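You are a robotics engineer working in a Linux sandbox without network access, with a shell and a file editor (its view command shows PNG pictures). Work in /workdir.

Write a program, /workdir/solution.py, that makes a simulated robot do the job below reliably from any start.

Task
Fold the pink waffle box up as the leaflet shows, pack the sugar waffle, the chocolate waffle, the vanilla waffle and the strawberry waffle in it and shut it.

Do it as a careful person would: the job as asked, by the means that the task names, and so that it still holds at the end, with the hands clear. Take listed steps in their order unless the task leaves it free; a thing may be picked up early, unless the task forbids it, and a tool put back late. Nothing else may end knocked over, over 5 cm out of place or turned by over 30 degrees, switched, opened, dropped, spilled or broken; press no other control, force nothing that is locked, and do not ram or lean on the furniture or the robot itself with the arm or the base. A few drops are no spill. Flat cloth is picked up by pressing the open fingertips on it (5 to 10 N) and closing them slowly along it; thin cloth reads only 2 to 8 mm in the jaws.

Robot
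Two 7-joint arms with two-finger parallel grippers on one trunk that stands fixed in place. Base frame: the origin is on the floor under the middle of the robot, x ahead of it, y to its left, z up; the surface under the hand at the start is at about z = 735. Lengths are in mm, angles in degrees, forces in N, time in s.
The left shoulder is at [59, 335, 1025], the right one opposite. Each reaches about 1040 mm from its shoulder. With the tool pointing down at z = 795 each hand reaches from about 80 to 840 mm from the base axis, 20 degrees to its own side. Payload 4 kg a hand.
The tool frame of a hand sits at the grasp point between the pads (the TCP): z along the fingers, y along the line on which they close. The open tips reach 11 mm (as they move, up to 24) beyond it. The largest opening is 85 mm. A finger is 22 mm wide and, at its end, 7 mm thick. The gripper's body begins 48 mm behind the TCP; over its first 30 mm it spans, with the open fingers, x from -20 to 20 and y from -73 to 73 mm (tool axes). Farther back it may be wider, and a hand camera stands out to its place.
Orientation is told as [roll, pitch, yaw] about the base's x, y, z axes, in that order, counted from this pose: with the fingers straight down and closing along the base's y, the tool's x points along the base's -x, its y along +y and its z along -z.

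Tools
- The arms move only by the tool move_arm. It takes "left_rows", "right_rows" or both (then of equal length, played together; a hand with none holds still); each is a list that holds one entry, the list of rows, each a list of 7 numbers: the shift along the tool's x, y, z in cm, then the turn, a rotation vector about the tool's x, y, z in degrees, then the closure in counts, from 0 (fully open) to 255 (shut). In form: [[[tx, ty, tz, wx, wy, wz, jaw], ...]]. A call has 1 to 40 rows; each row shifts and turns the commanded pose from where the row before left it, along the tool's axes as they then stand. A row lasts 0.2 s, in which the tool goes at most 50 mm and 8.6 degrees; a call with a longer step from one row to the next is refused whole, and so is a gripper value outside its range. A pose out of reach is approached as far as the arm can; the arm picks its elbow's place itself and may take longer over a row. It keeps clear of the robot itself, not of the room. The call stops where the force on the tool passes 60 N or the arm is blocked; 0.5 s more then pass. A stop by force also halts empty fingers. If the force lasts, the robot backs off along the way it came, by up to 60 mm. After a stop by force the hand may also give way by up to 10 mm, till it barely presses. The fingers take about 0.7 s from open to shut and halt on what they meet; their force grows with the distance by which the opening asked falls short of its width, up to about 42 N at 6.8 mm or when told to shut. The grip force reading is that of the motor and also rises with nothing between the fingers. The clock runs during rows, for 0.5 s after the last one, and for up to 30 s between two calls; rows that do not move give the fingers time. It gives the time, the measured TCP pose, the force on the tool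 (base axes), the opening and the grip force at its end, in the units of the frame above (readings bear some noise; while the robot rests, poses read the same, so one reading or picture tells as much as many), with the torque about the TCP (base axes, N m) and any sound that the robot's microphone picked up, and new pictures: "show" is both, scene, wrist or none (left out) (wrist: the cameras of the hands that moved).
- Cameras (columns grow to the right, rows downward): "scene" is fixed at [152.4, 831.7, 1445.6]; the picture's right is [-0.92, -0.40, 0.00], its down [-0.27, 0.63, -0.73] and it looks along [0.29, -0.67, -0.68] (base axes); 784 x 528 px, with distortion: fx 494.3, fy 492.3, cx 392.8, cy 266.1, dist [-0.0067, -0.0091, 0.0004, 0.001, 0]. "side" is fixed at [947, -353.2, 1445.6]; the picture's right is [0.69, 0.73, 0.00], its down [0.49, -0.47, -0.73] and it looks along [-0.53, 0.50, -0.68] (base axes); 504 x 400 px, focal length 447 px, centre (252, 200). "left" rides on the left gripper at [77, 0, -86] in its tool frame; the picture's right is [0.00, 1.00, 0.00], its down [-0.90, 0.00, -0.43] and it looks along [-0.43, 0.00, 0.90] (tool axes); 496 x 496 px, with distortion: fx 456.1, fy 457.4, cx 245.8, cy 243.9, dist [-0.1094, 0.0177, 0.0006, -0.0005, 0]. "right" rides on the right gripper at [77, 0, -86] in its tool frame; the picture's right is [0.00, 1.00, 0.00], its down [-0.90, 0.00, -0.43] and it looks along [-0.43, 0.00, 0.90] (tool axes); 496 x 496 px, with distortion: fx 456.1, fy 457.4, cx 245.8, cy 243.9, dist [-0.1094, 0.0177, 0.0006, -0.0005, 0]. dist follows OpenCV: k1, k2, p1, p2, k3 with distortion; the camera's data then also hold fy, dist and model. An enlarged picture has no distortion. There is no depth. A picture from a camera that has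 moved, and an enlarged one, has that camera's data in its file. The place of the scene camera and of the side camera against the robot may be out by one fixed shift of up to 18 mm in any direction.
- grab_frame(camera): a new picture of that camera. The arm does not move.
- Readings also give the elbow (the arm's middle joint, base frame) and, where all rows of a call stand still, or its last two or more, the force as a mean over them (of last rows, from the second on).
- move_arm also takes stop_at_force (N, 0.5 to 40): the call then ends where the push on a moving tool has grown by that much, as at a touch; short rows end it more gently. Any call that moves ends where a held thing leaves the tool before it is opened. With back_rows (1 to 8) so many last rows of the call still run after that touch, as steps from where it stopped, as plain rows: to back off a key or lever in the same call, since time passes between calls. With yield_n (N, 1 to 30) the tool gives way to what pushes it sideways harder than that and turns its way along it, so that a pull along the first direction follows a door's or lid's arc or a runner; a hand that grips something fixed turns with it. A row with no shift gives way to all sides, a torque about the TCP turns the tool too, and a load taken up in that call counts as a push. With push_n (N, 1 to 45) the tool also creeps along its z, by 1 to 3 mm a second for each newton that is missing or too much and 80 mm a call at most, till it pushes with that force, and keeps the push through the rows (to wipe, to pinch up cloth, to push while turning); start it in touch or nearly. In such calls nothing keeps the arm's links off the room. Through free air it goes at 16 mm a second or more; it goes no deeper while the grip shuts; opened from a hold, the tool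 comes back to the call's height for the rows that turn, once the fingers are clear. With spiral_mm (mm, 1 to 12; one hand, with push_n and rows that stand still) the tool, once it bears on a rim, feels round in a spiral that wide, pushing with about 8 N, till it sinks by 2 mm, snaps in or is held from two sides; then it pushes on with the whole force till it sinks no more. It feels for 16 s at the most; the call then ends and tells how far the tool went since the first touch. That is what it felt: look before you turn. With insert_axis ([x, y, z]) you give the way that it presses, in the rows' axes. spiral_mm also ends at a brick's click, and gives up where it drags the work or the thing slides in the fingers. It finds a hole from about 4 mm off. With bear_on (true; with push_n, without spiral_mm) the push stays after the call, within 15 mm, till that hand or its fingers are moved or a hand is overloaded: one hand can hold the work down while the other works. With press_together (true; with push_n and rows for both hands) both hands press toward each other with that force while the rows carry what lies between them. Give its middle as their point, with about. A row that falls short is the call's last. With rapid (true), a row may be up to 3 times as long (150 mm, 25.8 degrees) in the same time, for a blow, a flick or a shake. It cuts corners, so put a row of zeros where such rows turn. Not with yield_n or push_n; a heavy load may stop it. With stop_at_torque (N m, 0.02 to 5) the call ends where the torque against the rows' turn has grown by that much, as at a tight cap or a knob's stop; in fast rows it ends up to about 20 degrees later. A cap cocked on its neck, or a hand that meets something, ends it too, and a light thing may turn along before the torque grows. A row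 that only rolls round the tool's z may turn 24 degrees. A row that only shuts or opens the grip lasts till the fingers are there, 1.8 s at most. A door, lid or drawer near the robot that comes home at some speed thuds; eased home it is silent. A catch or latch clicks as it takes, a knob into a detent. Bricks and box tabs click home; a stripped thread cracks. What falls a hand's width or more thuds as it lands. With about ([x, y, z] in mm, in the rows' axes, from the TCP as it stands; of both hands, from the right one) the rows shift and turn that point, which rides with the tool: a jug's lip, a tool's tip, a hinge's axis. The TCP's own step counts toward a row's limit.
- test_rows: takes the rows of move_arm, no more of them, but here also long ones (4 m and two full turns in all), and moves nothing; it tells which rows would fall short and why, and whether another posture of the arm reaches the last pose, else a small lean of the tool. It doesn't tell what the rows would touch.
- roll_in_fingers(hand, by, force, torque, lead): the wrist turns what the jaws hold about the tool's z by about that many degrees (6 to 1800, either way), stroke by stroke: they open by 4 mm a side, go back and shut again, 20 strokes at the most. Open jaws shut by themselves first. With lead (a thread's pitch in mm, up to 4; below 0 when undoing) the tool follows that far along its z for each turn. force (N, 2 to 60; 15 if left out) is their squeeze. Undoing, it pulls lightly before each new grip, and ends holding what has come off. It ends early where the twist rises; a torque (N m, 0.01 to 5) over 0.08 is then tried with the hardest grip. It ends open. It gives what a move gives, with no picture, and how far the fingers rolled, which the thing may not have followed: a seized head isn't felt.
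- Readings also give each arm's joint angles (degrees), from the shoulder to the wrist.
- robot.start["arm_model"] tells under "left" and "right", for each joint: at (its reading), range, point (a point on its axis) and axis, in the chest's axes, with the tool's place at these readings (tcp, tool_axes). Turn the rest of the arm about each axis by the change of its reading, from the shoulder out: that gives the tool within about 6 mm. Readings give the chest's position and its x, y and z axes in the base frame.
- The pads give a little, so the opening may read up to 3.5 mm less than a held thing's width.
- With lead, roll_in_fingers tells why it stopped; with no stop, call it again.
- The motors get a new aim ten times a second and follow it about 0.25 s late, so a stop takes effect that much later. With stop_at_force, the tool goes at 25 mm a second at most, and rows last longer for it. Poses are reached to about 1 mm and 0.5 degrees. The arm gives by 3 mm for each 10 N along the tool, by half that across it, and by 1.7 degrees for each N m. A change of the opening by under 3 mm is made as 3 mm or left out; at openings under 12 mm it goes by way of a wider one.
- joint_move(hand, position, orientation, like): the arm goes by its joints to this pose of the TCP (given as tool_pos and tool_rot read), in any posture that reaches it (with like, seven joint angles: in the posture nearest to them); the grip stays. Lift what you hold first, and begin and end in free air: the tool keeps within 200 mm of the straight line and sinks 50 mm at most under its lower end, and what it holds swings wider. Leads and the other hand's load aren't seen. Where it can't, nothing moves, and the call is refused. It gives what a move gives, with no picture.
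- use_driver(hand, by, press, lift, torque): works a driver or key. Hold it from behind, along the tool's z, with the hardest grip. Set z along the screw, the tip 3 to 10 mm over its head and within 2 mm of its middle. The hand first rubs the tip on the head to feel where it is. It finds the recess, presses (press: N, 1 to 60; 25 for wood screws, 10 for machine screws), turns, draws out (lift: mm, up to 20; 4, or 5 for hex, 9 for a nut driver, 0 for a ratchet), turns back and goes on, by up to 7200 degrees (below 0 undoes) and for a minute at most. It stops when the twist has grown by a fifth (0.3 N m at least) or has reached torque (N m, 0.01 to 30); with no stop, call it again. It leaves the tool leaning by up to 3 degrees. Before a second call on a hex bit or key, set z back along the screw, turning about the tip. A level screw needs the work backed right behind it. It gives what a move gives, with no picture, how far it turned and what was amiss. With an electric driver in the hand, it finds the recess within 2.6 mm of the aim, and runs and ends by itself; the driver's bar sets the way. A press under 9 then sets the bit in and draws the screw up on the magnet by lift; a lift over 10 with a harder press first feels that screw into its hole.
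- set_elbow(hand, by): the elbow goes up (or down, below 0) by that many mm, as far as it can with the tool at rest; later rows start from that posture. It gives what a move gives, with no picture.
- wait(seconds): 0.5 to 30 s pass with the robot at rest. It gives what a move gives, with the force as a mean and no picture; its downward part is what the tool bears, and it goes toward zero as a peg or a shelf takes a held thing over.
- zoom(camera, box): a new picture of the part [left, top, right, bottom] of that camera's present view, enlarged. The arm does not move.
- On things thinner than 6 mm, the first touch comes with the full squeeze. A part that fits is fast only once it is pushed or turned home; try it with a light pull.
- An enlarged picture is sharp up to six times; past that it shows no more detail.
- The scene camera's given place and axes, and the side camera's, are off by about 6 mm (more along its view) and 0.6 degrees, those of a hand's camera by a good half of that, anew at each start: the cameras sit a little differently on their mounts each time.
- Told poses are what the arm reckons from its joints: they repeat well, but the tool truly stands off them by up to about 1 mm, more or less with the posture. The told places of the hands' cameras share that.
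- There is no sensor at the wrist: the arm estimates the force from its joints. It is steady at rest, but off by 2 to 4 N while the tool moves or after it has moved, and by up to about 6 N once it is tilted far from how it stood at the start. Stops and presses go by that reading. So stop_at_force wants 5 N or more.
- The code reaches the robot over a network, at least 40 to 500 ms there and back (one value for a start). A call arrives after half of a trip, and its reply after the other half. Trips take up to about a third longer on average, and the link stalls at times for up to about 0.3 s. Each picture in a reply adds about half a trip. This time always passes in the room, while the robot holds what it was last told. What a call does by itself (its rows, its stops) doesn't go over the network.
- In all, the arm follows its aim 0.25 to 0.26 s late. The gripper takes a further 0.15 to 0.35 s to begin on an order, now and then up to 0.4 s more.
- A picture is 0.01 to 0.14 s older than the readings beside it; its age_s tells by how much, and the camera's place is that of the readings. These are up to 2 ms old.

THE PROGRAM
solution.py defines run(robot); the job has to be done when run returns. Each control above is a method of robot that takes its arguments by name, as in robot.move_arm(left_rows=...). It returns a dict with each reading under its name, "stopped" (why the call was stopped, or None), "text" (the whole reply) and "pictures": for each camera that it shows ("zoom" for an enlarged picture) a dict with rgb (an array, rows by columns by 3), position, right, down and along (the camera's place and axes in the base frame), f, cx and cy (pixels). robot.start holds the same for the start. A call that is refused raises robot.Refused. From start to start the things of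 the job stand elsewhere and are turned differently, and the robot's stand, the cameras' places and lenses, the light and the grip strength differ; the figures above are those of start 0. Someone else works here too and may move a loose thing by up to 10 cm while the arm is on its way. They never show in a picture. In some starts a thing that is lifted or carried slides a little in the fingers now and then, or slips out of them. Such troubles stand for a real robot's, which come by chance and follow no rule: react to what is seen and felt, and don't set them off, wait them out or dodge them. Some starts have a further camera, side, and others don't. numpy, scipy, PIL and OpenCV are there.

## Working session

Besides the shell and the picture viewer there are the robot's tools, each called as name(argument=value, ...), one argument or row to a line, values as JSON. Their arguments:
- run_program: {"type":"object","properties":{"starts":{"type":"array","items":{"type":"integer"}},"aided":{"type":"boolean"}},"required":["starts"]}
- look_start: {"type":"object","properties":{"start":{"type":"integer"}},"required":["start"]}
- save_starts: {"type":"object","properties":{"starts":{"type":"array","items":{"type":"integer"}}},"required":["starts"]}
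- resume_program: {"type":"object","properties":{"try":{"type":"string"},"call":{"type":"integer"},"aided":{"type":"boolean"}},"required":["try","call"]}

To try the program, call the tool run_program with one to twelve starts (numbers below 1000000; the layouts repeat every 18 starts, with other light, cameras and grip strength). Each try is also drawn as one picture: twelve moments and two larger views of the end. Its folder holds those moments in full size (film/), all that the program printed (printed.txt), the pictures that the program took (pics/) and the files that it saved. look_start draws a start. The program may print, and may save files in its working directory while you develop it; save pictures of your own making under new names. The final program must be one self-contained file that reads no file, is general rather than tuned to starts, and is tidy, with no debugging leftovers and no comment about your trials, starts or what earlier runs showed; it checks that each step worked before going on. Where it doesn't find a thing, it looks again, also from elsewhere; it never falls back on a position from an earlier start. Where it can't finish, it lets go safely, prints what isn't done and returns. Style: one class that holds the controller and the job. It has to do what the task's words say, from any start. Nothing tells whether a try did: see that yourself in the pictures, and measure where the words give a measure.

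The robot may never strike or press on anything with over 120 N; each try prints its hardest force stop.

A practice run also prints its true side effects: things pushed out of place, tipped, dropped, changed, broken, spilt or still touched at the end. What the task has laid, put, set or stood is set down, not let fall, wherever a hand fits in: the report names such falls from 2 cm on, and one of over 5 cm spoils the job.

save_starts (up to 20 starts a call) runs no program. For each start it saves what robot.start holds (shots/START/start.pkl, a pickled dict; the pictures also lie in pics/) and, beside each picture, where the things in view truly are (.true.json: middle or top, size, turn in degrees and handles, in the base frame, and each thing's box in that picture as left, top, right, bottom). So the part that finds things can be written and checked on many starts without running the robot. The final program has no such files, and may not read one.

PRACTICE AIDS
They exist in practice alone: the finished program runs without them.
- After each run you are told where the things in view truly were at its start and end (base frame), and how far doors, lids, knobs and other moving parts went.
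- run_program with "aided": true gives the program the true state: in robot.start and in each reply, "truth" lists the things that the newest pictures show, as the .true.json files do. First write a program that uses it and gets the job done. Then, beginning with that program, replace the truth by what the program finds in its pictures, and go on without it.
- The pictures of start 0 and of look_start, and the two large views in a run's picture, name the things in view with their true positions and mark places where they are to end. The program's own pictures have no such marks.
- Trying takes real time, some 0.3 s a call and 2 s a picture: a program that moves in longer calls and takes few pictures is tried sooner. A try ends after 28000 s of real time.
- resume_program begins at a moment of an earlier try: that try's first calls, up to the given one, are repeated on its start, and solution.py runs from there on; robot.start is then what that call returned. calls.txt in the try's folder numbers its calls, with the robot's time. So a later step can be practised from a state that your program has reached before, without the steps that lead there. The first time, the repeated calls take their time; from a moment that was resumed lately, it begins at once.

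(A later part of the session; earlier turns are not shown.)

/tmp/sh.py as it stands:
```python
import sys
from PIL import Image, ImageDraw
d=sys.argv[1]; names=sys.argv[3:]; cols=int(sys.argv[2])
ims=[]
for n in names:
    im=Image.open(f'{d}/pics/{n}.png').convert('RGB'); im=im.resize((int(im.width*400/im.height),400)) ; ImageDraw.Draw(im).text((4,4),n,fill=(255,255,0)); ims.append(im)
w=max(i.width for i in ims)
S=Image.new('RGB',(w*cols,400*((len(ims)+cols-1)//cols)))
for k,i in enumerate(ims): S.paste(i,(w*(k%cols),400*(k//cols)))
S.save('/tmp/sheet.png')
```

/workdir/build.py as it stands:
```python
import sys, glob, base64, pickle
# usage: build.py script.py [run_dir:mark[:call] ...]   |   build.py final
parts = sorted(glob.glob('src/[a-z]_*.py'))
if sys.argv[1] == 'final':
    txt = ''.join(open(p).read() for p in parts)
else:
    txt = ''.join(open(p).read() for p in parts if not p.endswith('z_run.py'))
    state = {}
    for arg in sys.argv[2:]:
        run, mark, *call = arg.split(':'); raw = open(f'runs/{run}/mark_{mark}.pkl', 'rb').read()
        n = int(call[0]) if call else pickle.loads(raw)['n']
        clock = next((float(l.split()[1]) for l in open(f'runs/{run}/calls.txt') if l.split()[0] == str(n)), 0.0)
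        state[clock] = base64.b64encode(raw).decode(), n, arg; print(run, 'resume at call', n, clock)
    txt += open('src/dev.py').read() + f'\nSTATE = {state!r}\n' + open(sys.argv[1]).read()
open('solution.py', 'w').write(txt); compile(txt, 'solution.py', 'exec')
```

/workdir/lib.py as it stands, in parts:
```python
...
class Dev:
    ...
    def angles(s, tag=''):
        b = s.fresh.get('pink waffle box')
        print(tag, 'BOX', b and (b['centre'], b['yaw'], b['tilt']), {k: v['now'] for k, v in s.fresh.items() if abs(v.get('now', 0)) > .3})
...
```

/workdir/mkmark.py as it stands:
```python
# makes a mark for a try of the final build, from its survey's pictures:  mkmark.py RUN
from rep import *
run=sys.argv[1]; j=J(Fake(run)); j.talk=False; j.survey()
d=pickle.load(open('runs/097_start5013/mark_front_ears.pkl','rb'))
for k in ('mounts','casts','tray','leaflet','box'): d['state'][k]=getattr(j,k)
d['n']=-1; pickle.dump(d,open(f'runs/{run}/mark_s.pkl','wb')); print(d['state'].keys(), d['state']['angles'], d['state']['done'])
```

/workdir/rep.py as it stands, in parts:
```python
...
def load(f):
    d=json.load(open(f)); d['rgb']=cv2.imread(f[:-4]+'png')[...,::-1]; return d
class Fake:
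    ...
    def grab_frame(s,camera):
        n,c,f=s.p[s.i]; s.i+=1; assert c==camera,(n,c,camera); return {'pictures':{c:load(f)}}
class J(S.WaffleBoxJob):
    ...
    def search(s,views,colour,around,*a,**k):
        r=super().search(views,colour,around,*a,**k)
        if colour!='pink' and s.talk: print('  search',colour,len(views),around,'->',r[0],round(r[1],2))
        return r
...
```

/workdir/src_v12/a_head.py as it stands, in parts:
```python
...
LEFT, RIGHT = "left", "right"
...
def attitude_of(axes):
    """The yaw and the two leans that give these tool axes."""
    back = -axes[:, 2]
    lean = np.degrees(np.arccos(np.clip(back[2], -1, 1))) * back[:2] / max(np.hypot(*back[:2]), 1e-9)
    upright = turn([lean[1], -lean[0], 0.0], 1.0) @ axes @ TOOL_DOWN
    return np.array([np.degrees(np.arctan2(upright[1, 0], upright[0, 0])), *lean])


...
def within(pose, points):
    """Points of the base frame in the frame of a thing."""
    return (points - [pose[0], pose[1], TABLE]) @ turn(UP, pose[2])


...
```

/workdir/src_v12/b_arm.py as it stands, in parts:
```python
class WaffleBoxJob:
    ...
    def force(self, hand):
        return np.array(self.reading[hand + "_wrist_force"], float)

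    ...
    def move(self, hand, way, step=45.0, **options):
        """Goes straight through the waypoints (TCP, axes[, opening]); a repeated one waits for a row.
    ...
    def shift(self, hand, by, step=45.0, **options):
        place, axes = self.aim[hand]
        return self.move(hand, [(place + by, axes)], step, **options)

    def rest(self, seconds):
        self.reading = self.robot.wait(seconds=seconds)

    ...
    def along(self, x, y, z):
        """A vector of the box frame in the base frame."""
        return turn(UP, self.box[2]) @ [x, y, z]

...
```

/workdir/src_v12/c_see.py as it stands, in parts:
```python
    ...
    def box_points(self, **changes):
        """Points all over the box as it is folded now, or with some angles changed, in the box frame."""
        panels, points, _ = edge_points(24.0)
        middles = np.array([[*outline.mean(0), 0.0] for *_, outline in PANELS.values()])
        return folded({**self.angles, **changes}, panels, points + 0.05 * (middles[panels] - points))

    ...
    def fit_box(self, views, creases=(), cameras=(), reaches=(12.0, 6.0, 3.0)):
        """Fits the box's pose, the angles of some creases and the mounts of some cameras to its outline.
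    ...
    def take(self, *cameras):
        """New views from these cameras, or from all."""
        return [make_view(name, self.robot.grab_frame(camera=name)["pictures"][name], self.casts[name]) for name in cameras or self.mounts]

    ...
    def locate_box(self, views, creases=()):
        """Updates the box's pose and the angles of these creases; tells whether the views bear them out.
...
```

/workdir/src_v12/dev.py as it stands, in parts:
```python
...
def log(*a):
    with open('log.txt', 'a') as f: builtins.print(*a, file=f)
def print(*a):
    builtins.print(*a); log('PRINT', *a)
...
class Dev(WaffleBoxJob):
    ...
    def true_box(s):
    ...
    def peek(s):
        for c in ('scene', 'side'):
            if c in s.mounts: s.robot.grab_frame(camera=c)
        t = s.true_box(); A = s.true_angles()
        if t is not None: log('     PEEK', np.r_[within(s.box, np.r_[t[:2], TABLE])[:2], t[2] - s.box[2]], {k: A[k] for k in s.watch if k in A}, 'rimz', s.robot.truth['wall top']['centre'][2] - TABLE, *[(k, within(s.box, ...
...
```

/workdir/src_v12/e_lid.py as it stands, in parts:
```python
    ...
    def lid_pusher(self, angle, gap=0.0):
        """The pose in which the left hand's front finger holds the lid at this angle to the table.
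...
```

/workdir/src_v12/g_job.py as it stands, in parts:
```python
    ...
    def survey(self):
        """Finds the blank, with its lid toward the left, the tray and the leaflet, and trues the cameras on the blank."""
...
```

View /tmp/packed_119.png

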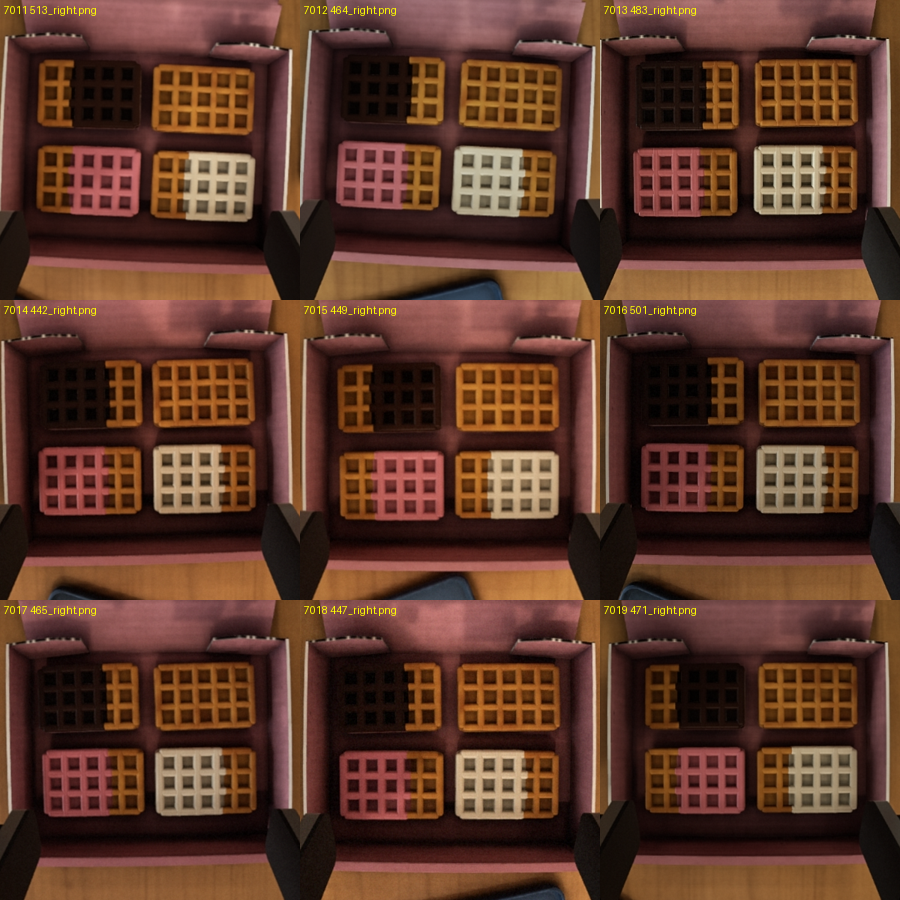

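```bash
cd /workdir && cat > t30.py <<'E'
# replays the checks after the lid on tries of the final build
from rep import *
from multiprocessing import Pool
def one(run):
    j=J(Fake(run)); j.talk=False
    f=f'runs/{run}/survey.pkl'
    if os.path.exists(f): j.mounts,j.casts=pickle.load(open(f,'rb'))
    else: j.survey(); pickle.dump((j.mounts,j.casts),open(f,'wb'))
    L=[l.split() for l in open(f'runs/{run}/calls.txt')]
    k=[x[3] for x in L]; t=[float(x[1]) for x in L]; n=len(j.mounts); out=[run]
    W=[i for i,x in enumerate(k) if x=='wait' and i>380 and t[i]-t[i-1]>5.5]
    for i in W:
        g=sum(x=='grab_frame' for x in k[:i])
        j.angles={c:89.5 for c in j.angles}; j.angles.update({'floor':0.,'flap':85.,'back wall':88.,'lid':93.,'front wall':90.})
        j.robot.i=g; V=j.take()
        if i==W[0]: j.box,_=j.search(V,'pink',np.array([480.,60,0]),150,9,j.box_points(),step=15.); j.fit_box(V)
        C=['back wall','lid','front wall']
        out.append((j.locate_box(V,C),[round(float(j.angles[c])) for c in C],j.robot.p[g+1][0]))
    return out
if __name__=='__main__':
    runs=[os.path.basename(d) for a in sys.argv[1:] for d in sorted(glob.glob(f'runs/{a}*'))]
    for r in Pool(4).map(one,runs): print(*r)
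E
export OMP_NUM_THREADS=1 OPENBLAS_NUM_THREADS=1; python3 t30.py 119; for s in 7016 7017; do ls runs/119_start$s/pics | grep right.png | sed -n '10,22p' | tr '\n' ' '; echo; done
```

```text
119_start7011 (np.True_, [90, 88, 89], 555)
119_start7012 (np.True_, [85, 93, 93], 506)
119_start7013 (np.True_, [90, 93, 89], 524)
119_start7014 (np.True_, [87, 80, 93], 486) (np.True_, [88, 88, 92], 527) (np.True_, [87, 88, 93], 564)
119_start7015 (np.True_, [89, 93, 91], 490)
119_start7016 (np.True_, [89, 93, 89], 543)
119_start7017 (np.True_, [89, 93, 89], 506)
119_start7018 (np.True_, [89, 93, 89], 490)
119_start7019 (np.True_, [90, 93, 90], 513)
072_right.png 079_right.png 097_right.png 102_right.png 109_right.png 127_right.png 133_right.png 143_right.png 148_right.png 155_right.png 167_right.png 172_right.png 179_right.png 
071_right.png 078_right.png 095_right.png 100_right.png 107_right.png 125_right.png 130_right.png 137_right.png 149_right.png 154_right.png 161_right.png 178_right.png 183_right.png 
```

```bash
cd /workdir && python3 /tmp/sh.py runs/119_start7014 4 485_scene 486_right 487_left 488_side ../../119_start7016/pics/109_right ../../119_start7016/pics/127_right ../../119_start7017/pics/107_right ../../119_start7017/pics/125_right; python3 -c "
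from PIL import Image
i=Image.open('/tmp/sheet.png'); i.resize((int(i.width*.75),int(i.height*.75))).save('/tmp/sheet.png')"
```

```text
(no output)
```

View /tmp/sheet.png

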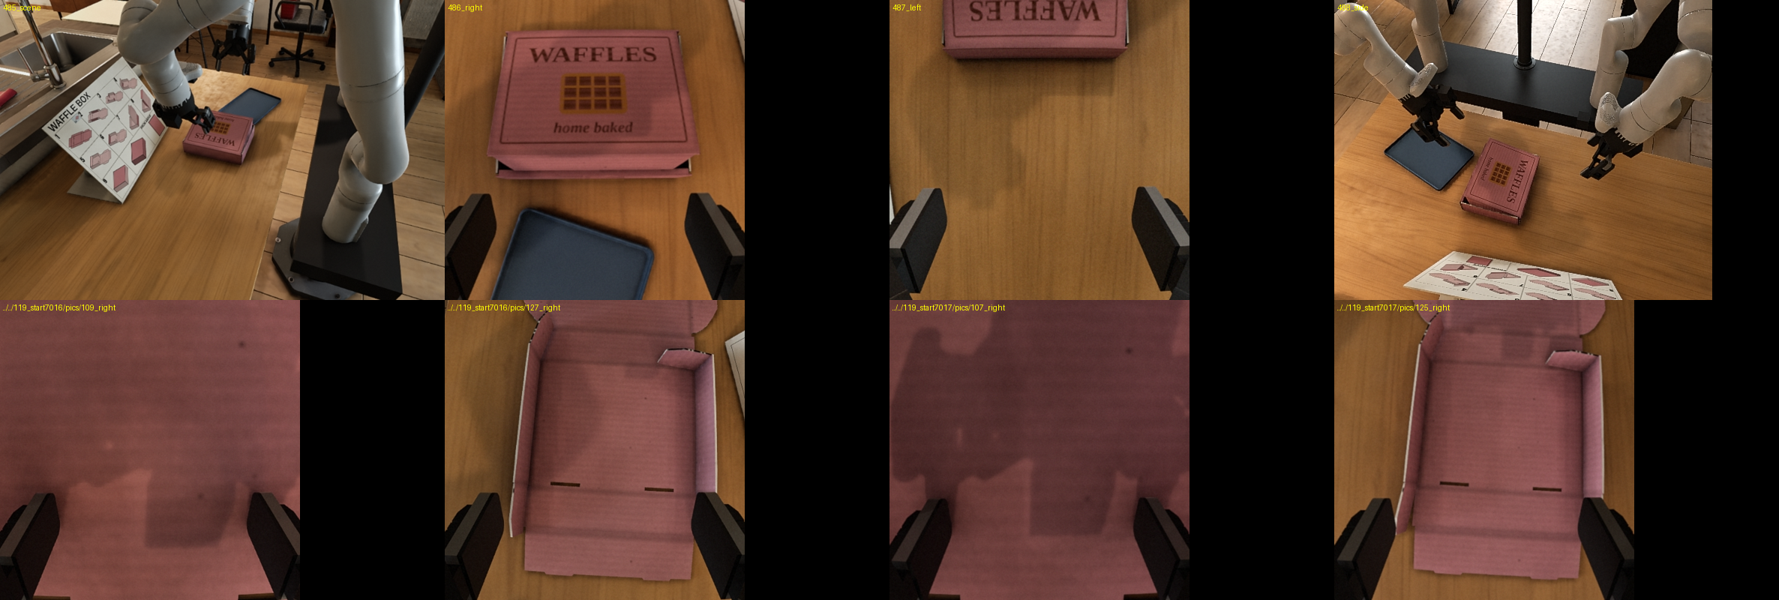

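```bash
cd /workdir && export OMP_NUM_THREADS=1; (python3 mkmark.py 119_start7014 >/dev/null &  python3 mkmark.py 119_start7017 >/dev/null; wait); sed -n '418,456p' runs/119_start7014/calls.txt | awk '{printf "%s:%s:%s ", $1,$2,substr($4,1,4)}'; echo; sed -n '460,495p' runs/119_start7014/calls.txt | awk '{printf "%s:%s:%s ", $1,$2,substr($4,1,4)}'; echo; cat > exp.py <<'E'
def script(j):
    j.relief = {}
    j.robot.grab_frame(camera='scene'); j.robot.grab_frame(camera='side')
    j.box = j.true_box(); log('BOX', j.box)
    if '7017' in j.case:
        j.watch = ('far wall', 'near wall', 'far back ear', 'near back ear'); j.peek()
        for h in (LEFT, RIGHT): log(h, within(j.box, j.aim[h][0]), attitude_of(j.aim[h][1]), j.force(h))
    else:
        j.watch = ('far wall', 'near wall', 'far wing', 'near wing', 'lid', 'flap', 'back wall'); j.where = ('lid', 'right lid wing', 'left lid wing')
        j.opening = {LEFT: 76.0, RIGHT: 85.0}
        for h in (LEFT, RIGHT): log(h, within(j.box, j.aim[h][0]), attitude_of(j.aim[h][1]), j.force(h))
        log('want', within(j.box, j.lid_pusher(170.0)[0]))
        j.peek()
        for a in np.arange(172.0, 186.0, 4.0):
            j.move(LEFT, [j.lid_pusher(a)], stop_at_force=12.0); j.peek()
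        j.rest(6.0); j.peek()
        j.shift(LEFT, j.along(0, 10, 20), step=5.0); j.peek()
        j.shift(LEFT, j.along(0, 0, 60)); j.rest(3.0); j.peek()
E
python3 build.py exp.py 119_start7014:s:450 119_start7017:s:96; python3 /tmp/sh.py runs/119_start7014 3 486_right 527_right 564_right
```

```text
418:736.9:grab 419:737.2:grab 420:737.5:grab 421:737.8:grab 422:740.2:move 423:740.4:grab 424:740.7:grab 425:741.0:grab 426:741.4:grab 427:743.1:move 428:744.6:move 429:745.9:move 430:746.1:grab 431:746.4:grab 432:746.7:grab 433:747.1:grab 434:751.9:move 435:758.0:move 436:759.5:move 437:760.7:move 438:763.8:move 439:768.4:move 440:770.2:move 441:771.8:move 442:772.7:move 443:773.6:move 444:774.7:move 445:775.6:move 446:776.5:move 447:777.4:move 448:778.3:move 449:779.2:move 450:780.5:move 451:782.0:move 452:783.4:move 453:790.0:wait 454:791.8:move 455:795.5:move 456:797.4:move 
460:798.6:grab 461:801.5:move 462:801.7:grab 463:802.0:grab 464:802.3:grab 465:802.7:grab 466:804.3:move 467:805.8:move 468:807.1:move 469:807.3:grab 470:807.7:grab 471:808.0:grab 472:808.3:grab 473:813.9:move 474:820.0:move 475:821.5:move 476:822.6:move 477:826.2:move 478:830.7:move 479:832.3:move 480:833.8:move 481:834.7:move 482:836.2:move 483:837.8:move 484:838.6:move 485:840.2:move 486:841.1:move 487:842.0:move 488:843.0:move 489:844.2:move 490:847.2:move 491:847.9:move 492:848.8:move 493:855.5:wait 494:858.0:move 495:861.9:move 
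119_start7014 resume at call 450 780.5
119_start7017 resume at call 96 210.3
```

resume_program(
  try="119_start7014",
  call=450,
  aided=true,
)

```text
start 7014: the program ran to its end; ended at 805 s after 27 calls; force stops 0; side effects: none; picture: runs/120_start7014/film.png
truly, at the start (base frame, mm): pink waffle box middle [400.0, 214.0, 736.0], turned -14.0 degrees; sugar waffle middle [506.0, -126.0, 749.0], turned 74.0 degrees; pink waffle box inside top [401.0, 215.0, 737.0], turned -14.0 degrees; chocolate waffle middle [433.0, -102.0, 749.0], turned 69.0 degrees; vanilla waffle middle [471.0, -234.0, 749.0], turned 71.0 degrees; strawberry waffle middle [398.0, -211.0, 749.0], turned 75.0 degrees; waffle tray middle [452.0, -168.0, 741.0], turned -18.0 degrees; pink waffle box front wall middle [374.0, 107.0, 736.0], turned to -0.0 degrees (shut 90.0, open 0.0); pink waffle box wall top middle [367.0, 81.0, 736.0], turned to -0.0 degrees (shut 90.0, open 0.0); pink waffle box right side middle [527.0, 182.0, 736.0], turned to 0.0 degrees (shut 90.0, open 0.0); pink waffle box right front ear middle [500.0, 74.0, 736.0], turned to -0.0 degrees (shut 90.0, open 0.0); pink waffle box inner wall middle [361.0, 55.0, 736.0], turned to -0.0 degrees (shut 90.0, open 0.0); pink waffle box back wall middle [427.0, 321.0, 736.0], turned to -0.0 degrees (shut 90.0, open 0.0); pink waffle box right back ear middle [553.0, 289.0, 736.0], turned to 0.0 degrees (shut 90.0, open 0.0); pink waffle box left side middle [273.0, 245.0, 736.0], turned to 0.0 degrees (shut 90.0, open 0.0); pink waffle box left front ear middle [247.0, 136.0, 736.0], turned to -0.0 degrees (shut 90.0, open 0.0)
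truly, at the end (base frame, mm): pink waffle box middle [496.0, 101.0, 736.0], turned 1.0 degrees; sugar waffle middle [543.0, 145.0, 747.0], turned -179.0 degrees; pink waffle box inside top [496.0, 102.0, 737.0], turned 1.0 degrees; chocolate waffle middle [450.0, 144.0, 747.0], turned -179.0 degrees; pink waffle box lid middle [496.0, 111.0, 805.0], turned to 79.5 degrees (shut 90.0, open 0.0); pink waffle box back wall middle [495.0, 188.0, 761.0], turned to 86.3 degrees (shut 90.0, open 0.0); pink waffle box wall top middle [497.0, 18.0, 785.0], turned to 85.0 degrees (shut 90.0, open 0.0); pink waffle box lid flap middle [497.0, 27.0, 805.0], turned to 89.3 degrees (shut 90.0, open 0.0); pink waffle box front wall middle [497.0, 15.0, 761.0], turned to 89.4 degrees (shut 90.0, open 0.0); pink waffle box inner wall middle [497.0, 21.0, 761.0], turned to 94.2 degrees (shut 90.0, open 0.0); pink waffle box left back ear middle [415.0, 183.0, 761.0], turned to 89.3 degrees (shut 90.0, open 0.0); pink waffle box right back ear middle [575.0, 185.0, 760.0], turned to 89.4 degrees (shut 90.0, open 0.0); pink waffle box right front ear middle [574.0, 19.0, 760.0], turned to 89.6 degrees (shut 90.0, open 0.0); pink waffle box left lid wing middle [394.0, 101.0, 787.0], turned to 91.4 degrees (shut 90.0, open 0.0); pink waffle box right lid wing middle [598.0, 104.0, 787.0], turned to 91.3 degrees (shut 90.0, open 0.0); waffle tray middle [452.0, -168.0, 741.0], turned -18.0 degrees
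truly, parts that move: pink waffle box front wall turns from 90 (shut) to 0 (open) degrees: -0 at the start, -0 to 90.5 on the way, 89.4 at the end; pink waffle box wall top turns from 90 (shut) to 0 (open) degrees: -0 at the start, -0 to 99.6 on the way, 85 at the end; pink waffle box right side turns from 90 (shut) to 0 (open) degrees: 0 at the start, 0 to 142.2 on the way, 89.9 at the end; pink waffle box right front ear turns from 90 (shut) to 0 (open) degrees: -0 at the start, -13.3 to 145 on the way, 89.6 at the end; pink waffle box inner wall turns from 90 (shut) to 0 (open) degrees: -0 at the start, -0 to 108.2 on the way, 94.2 at the end; pink waffle box back wall turns from 90 (shut) to 0 (open) degrees: -0 at the start, -0.1 to 90.8 on the way, 86.3 at the end; pink waffle box right back ear turns from 90 (shut) to 0 (open) degrees: 0 at the start, -13.3 to 148.1 on the way, 89.4 at the end; pink waffle box left side turns from 90 (shut) to 0 (open) degrees: 0 at the start, 0 to 144 on the way, 89.2 at the end
```

resume_program(
  try="119_start7017",
  call=96,
  aided=true,
)

```text
start 7017: the program ran to its end; ended at 212 s after 4 calls; force stops 0; side effects: waffle box is still touched; waffle box right side is still touched; waffle box right back ear is still touched; picture: runs/121_start7017/film.png
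truly, at the start (base frame, mm): pink waffle box middle [418.0, 73.0, 736.0], turned -7.0 degrees; sugar waffle middle [403.0, -232.0, 749.0], turned 115.0 degrees; pink waffle box inside top [419.0, 74.0, 737.0], turned -7.0 degrees; chocolate waffle middle [333.0, -261.0, 749.0], turned 110.0 degrees; vanilla waffle middle [448.0, -337.0, 749.0], turned 112.0 degrees; strawberry waffle middle [378.0, -366.0, 749.0], turned 116.0 degrees; pink waffle box right side middle [548.0, 57.0, 736.0], turned to 0.0 degrees (shut 90.0, open 0.0); pink waffle box front wall middle [405.0, -37.0, 736.0], turned to -0.0 degrees (shut 90.0, open 0.0); pink waffle box wall top middle [402.0, -64.0, 736.0], turned to -0.0 degrees (shut 90.0, open 0.0); pink waffle box back wall middle [432.0, 182.0, 736.0], turned to -0.0 degrees (shut 90.0, open 0.0); pink waffle box right front ear middle [534.0, -55.0, 736.0], turned to -0.0 degrees (shut 90.0, open 0.0); pink waffle box right back ear middle [561.0, 165.0, 736.0], turned to 0.0 degrees (shut 90.0, open 0.0); pink waffle box inner wall middle [398.0, -90.0, 736.0], turned to -0.0 degrees (shut 90.0, open 0.0); pink waffle box left side middle [289.0, 89.0, 736.0], turned to 0.0 degrees (shut 90.0, open 0.0); pink waffle box left front ear middle [275.0, -22.0, 736.0], turned to -0.0 degrees (shut 90.0, open 0.0); pink waffle box left back ear middle [303.0, 197.0, 736.0], turned to 0.0 degrees (shut 90.0, open 0.0)
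truly, at the end (base frame, mm): pink waffle box middle [486.0, 222.0, 736.0], turned 0.0 degrees; sugar waffle middle [403.0, -232.0, 749.0], turned 115.0 degrees; pink waffle box inside top [486.0, 223.0, 737.0], turned 0.0 degrees; chocolate waffle middle [333.0, -261.0, 749.0], turned 110.0 degrees; vanilla waffle middle [448.0, -337.0, 749.0], turned 112.0 degrees; strawberry waffle middle [378.0, -366.0, 749.0], turned 116.0 degrees; pink waffle box right back ear middle [578.0, 282.0, 760.0], turned to 148.7 degrees (shut 90.0, open 0.0); pink waffle box right side middle [592.0, 222.0, 761.0], turned to 90.1 degrees (shut 90.0, open 0.0); pink waffle box front wall middle [486.0, 112.0, 736.0], turned to 0.0 degrees (shut 90.0, open 0.0); pink waffle box wall top middle [486.0, 85.0, 736.0], turned to 0.0 degrees (shut 90.0, open 0.0); pink waffle box back wall middle [485.0, 332.0, 736.0], turned to 0.0 degrees (shut 90.0, open 0.0); pink waffle box left side middle [378.0, 221.0, 761.0], turned to 86.3 degrees (shut 90.0, open 0.0); pink waffle box inner wall middle [487.0, 58.0, 736.0], turned to 0.0 degrees (shut 90.0, open 0.0); pink waffle box right front ear middle [593.0, 110.0, 760.0], turned to -0.6 degrees (shut 90.0, open 0.0); pink waffle box left front ear middle [374.0, 110.0, 760.0], turned to -8.6 degrees (shut 90.0, open 0.0); pink waffle box right lid wing middle [606.0, 441.0, 736.0], turned to 0.0 degrees (shut 90.0, open 0.0)
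truly, parts that move: pink waffle box right side turns from 90 (shut) to 0 (open) degrees: 0 at the start, 0 to 141.9 on the way, 90.1 at the end; pink waffle box front wall turns from 90 (shut) to 0 (open) degrees: -0 at the start, -0 to -0 on the way, 0 at the end; pink waffle box wall top turns from 90 (shut) to 0 (open) degrees: -0 at the start, -0 to -0 on the way, 0 at the end; pink waffle box back wall turns from 90 (shut) to 0 (open) degrees: -0 at the start, -0 to -0 on the way, 0 at the end; pink waffle box right front ear turns from 90 (shut) to 0 (open) degrees: -0 at the start, -12.5 to -0 on the way, -0.6 at the end; pink waffle box right back ear turns from 90 (shut) to 0 (open) degrees: 0 at the start, -12.5 to 149.8 on the way, 148.7 at the end; pink waffle box inner wall turns from 90 (shut) to 0 (open) degrees: -0 at the start, -0 to -0 on the way, 0 at the end; pink waffle box left side turns from 90 (shut) to 0 (open) degrees: 0 at the start, 0 to 144.8 on the way, 86.3 at the end
```

```bash
cd /workdir && cat runs/120_start7014/log.txt runs/121_start7017/log.txt | sed 's/ q \[.*\] gap/ gap/; s/array//g' | cut -c1-330
```

```text
BOX [494.1  99.3   0.7]
left [-1.8 62.5 56.6] [-179.4   -0.4   33.6] [-1.9  1.5  3.8]
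right [  -1.6 -162.5   95.8] [-89.4   0.3 -28. ] [-2.9  2.4  0. ]
want [ 0.  62.3 52.4]
     PEEK [0. 0. 0.] {'near wall': 89.2, 'far wing': 91.3, 'near wing': 91.5, 'lid': 79.1, 'flap': 90.0, 'back wall': 86.7} rimz 50.0 ('lid', ([ 0. ,  9.7, 70. ])) ('right lid wing', ([102. ,   1.4,  52. ])) ('left lid wing', ([-102.1,    1. ,   52. ]))
#455 783s l tip [-1.9 53.8 45.3] lag [ 1.8  1.  -6.2] att [179   0  34] F [-0.9  1.6  0.7] w77.2 g1.7 gap329 STOP stopped in row 1 (left hand): the held thing left the tool; the commanded pose is now the 
#456 784s l tip [-1.4 53.8 44.6] lag [ 1.3  1.3 -5. ] att [179   0  34] F [-5.   2.7 10.2] w78.9 g6.7 gap329 
     PEEK [ 0.2 -1.9  0.2] {'near wall': 89.2, 'far wing': 91.3, 'near wing': 91.5, 'lid': 79.5, 'back wall': 86.3} rimz 50.0 ('lid', ([ 0. ,  7.7, 70. ])) ('right lid wing', ([101.9,  -0.6,  52. ])) ('left lid wing', ([-101.1,   -0.1,   52. ]))
#459 786s l tip [-1.2 54.6 43.5] lag [ 1.1  0.7 -7.7] att [179   0  35] F [-7.   4.1 16.7] w80.8 g10.8 gap330 
     PEEK [ 0.2 -1.9  0.2] {'near wall': 89.2, 'far wing': 91.3, 'near wing': 91.5, 'lid': 79.5, 'back wall': 86.4} rimz 50.0 ('lid', ([ 0. ,  7.7, 70. ])) ('right lid wing', ([101.9,  -0.6,  52. ])) ('left lid wing', ([-101.1,   -0.1,   52. ]))
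#462 787s l tip [-1.1 54.1 42.8] lag [  1.    1.3 -11. ] att [179   0  35] F [-7.4  5.2 22.1] w81.9 g14.0 gap332 
     PEEK [ 0.5 -1.9  0.2] {'near wall': 89.2, 'far wing': 91.3, 'near wing': 91.5, 'lid': 78.6, 'back wall': 87.2} rimz 50.0 ('lid', ([ 0. ,  6.7, 70. ])) ('right lid wing', ([101.9,  -0.6,  52. ])) ('left lid wing', ([-101.1,   -1.1,   52. ]))
#465 790s l tip [-0.8 54.2 42.3] lag [  0.8   1.3 -14.5] att [179   0  36] F [-8.2  6.1 27.4] w82.8 g18.0 gap332 
     PEEK [ 0.7 -2.3 -0.1] {'near wall': 89.2, 'far wing': 91.3, 'near wing': 91.5, 'lid': 78.5, 'back wall': 87.3} rimz 50.0 ('lid', ([ 1. ,  6.7, 70. ])) ('right lid wing', ([102.9,  -1.6,  52. ])) ('left lid wing', ([-101.1,   -1.1,   52. ]))
     PEEK [ 1.  -2.6 -0.1] {'near wall': 89.2, 'far wing': 91.3, 'near wing': 91.5, 'lid': 78.5, 'back wall': 87.3} rimz 50.0 ('lid', ([ 1. ,  6.7, 70. ])) ('right lid wing', ([102.9,  -1.6,  52. ])) ('left lid wing', ([-101.1,   -1.1,   52. ]))
#471 799s l tip [ 0.1 63.9 44.7] lag [-0.1  0.8  0.9] att [180   0  33] F [-1.4  0.7 -1.5] w76.8 g1.2 gap337 
     PEEK [2.  1.5 0.1] {'near wall': 89.2, 'far wing': 91.3, 'near wing': 91.4, 'lid': 79.6, 'back wall': 86.3} rimz 50.0 ('lid', ([ 2.1, 11.6, 70. ])) ('right lid wing', ([104. ,   3.3,  52. ])) ('left lid wing', ([-100. ,    2.9,   52. ]))
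#474 801s l tip [  0.8  65.2 104.3] lag [-0.7 -0.5  1.3] att [-180    0   33] F [ 0.9  1.1 -3.5] w76.8 g0.0 gap336 
     PEEK [ 1.9  1.6 -0. ] {'near wall': 89.2, 'far wing': 91.3, 'near wing': 91.4, 'lid': 79.5, 'back wall': 86.3} rimz 50.0 ('lid', ([ 2.1, 11.6, 70. ])) ('right lid wing', ([104. ,   3.3,  52. ])) ('left lid wing', ([-100. ,    2.9,   52. ]))
BOX [486.  221.6   0.2]
     PEEK [0. 0. 0.] {'far wall': 90.1, 'near wall': 86.3, 'far back ear': 148.7} rimz 1.0 ('inner wall', ([   0.6, -163.6,    1. ]))
left [95.8 60.2 39.4] [90.1  0.2 -0.7] [ 0.8 -0.4 -0.7]
right [ -0.1 -38.7  15.8] [-89.5  -0.  -20.5] [ 0.2 -3.3 19.5]
```

View /tmp/sheet.png

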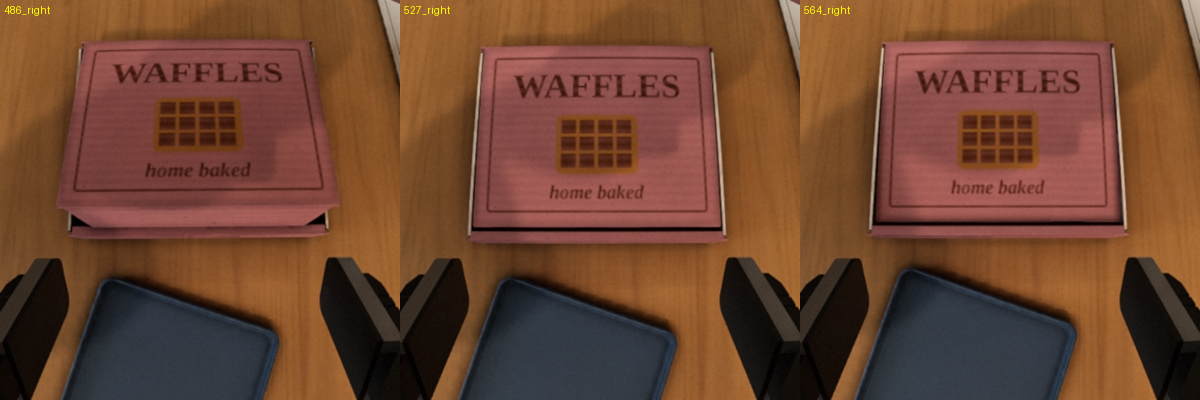

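```bash
cd /workdir && python3 build.py final && cmp solution.py final_v12.py; wc -l solution.py; ls; ls src
```

```text
1357 solution.py
build.py
col.py
col2.py
col3.py
col4.py
ed.py
exp.py
exp2.py
exp3.py
exp4.py
exp5.py
exp6.py
exp_b.py
exp_c.py
exp_c2.py
exp_c3.py
exp_c4.py
exp_d.py
exp_dw.py
exp_front.py
exp_g.py
exp_h.py
exp_i.py
exp_j.py
exp_retry.py
exp_roll.py
fake.py
final_v10.py
final_v11.py
final_v12.py
final_v9.py
fr.sh
frontstats.py
gr.py
gr2.py
handview.py
lay.py
leafscan.py
lg.sh
lib.py
mkmark.py
off.py
old
p.sh
packed_sheet.py
pics
rect.py
rep.py
rep_all.py
runs
shots
sig.py
solution.py
solution_baseline.py
solution_v6.py
src
src_baseline
src_v10
src_v11
src_v12
src_v2
src_v3
src_v4
src_v5
src_v6
src_v7
src_v8
src_v9
st_.py
start0
t1.py
t10.py
t11.py
t12.py
t13.py
t14.py
t15.py
t16.py
t17.py
t2.py
t20.py
t21.py
t22.py
t23.py
t24.py
t25.py
t26.py
t27.py
t28.py
t29.py
t3.py
t30.py
t4.py
t5.py
t6.py
t7.py
t8.py
t9.py
view
a_head.py
b_arm.py
c_see.py
d_fold.py
dev.py
e_lid.py
f_pack.py
g_job.py
z_run.py
```

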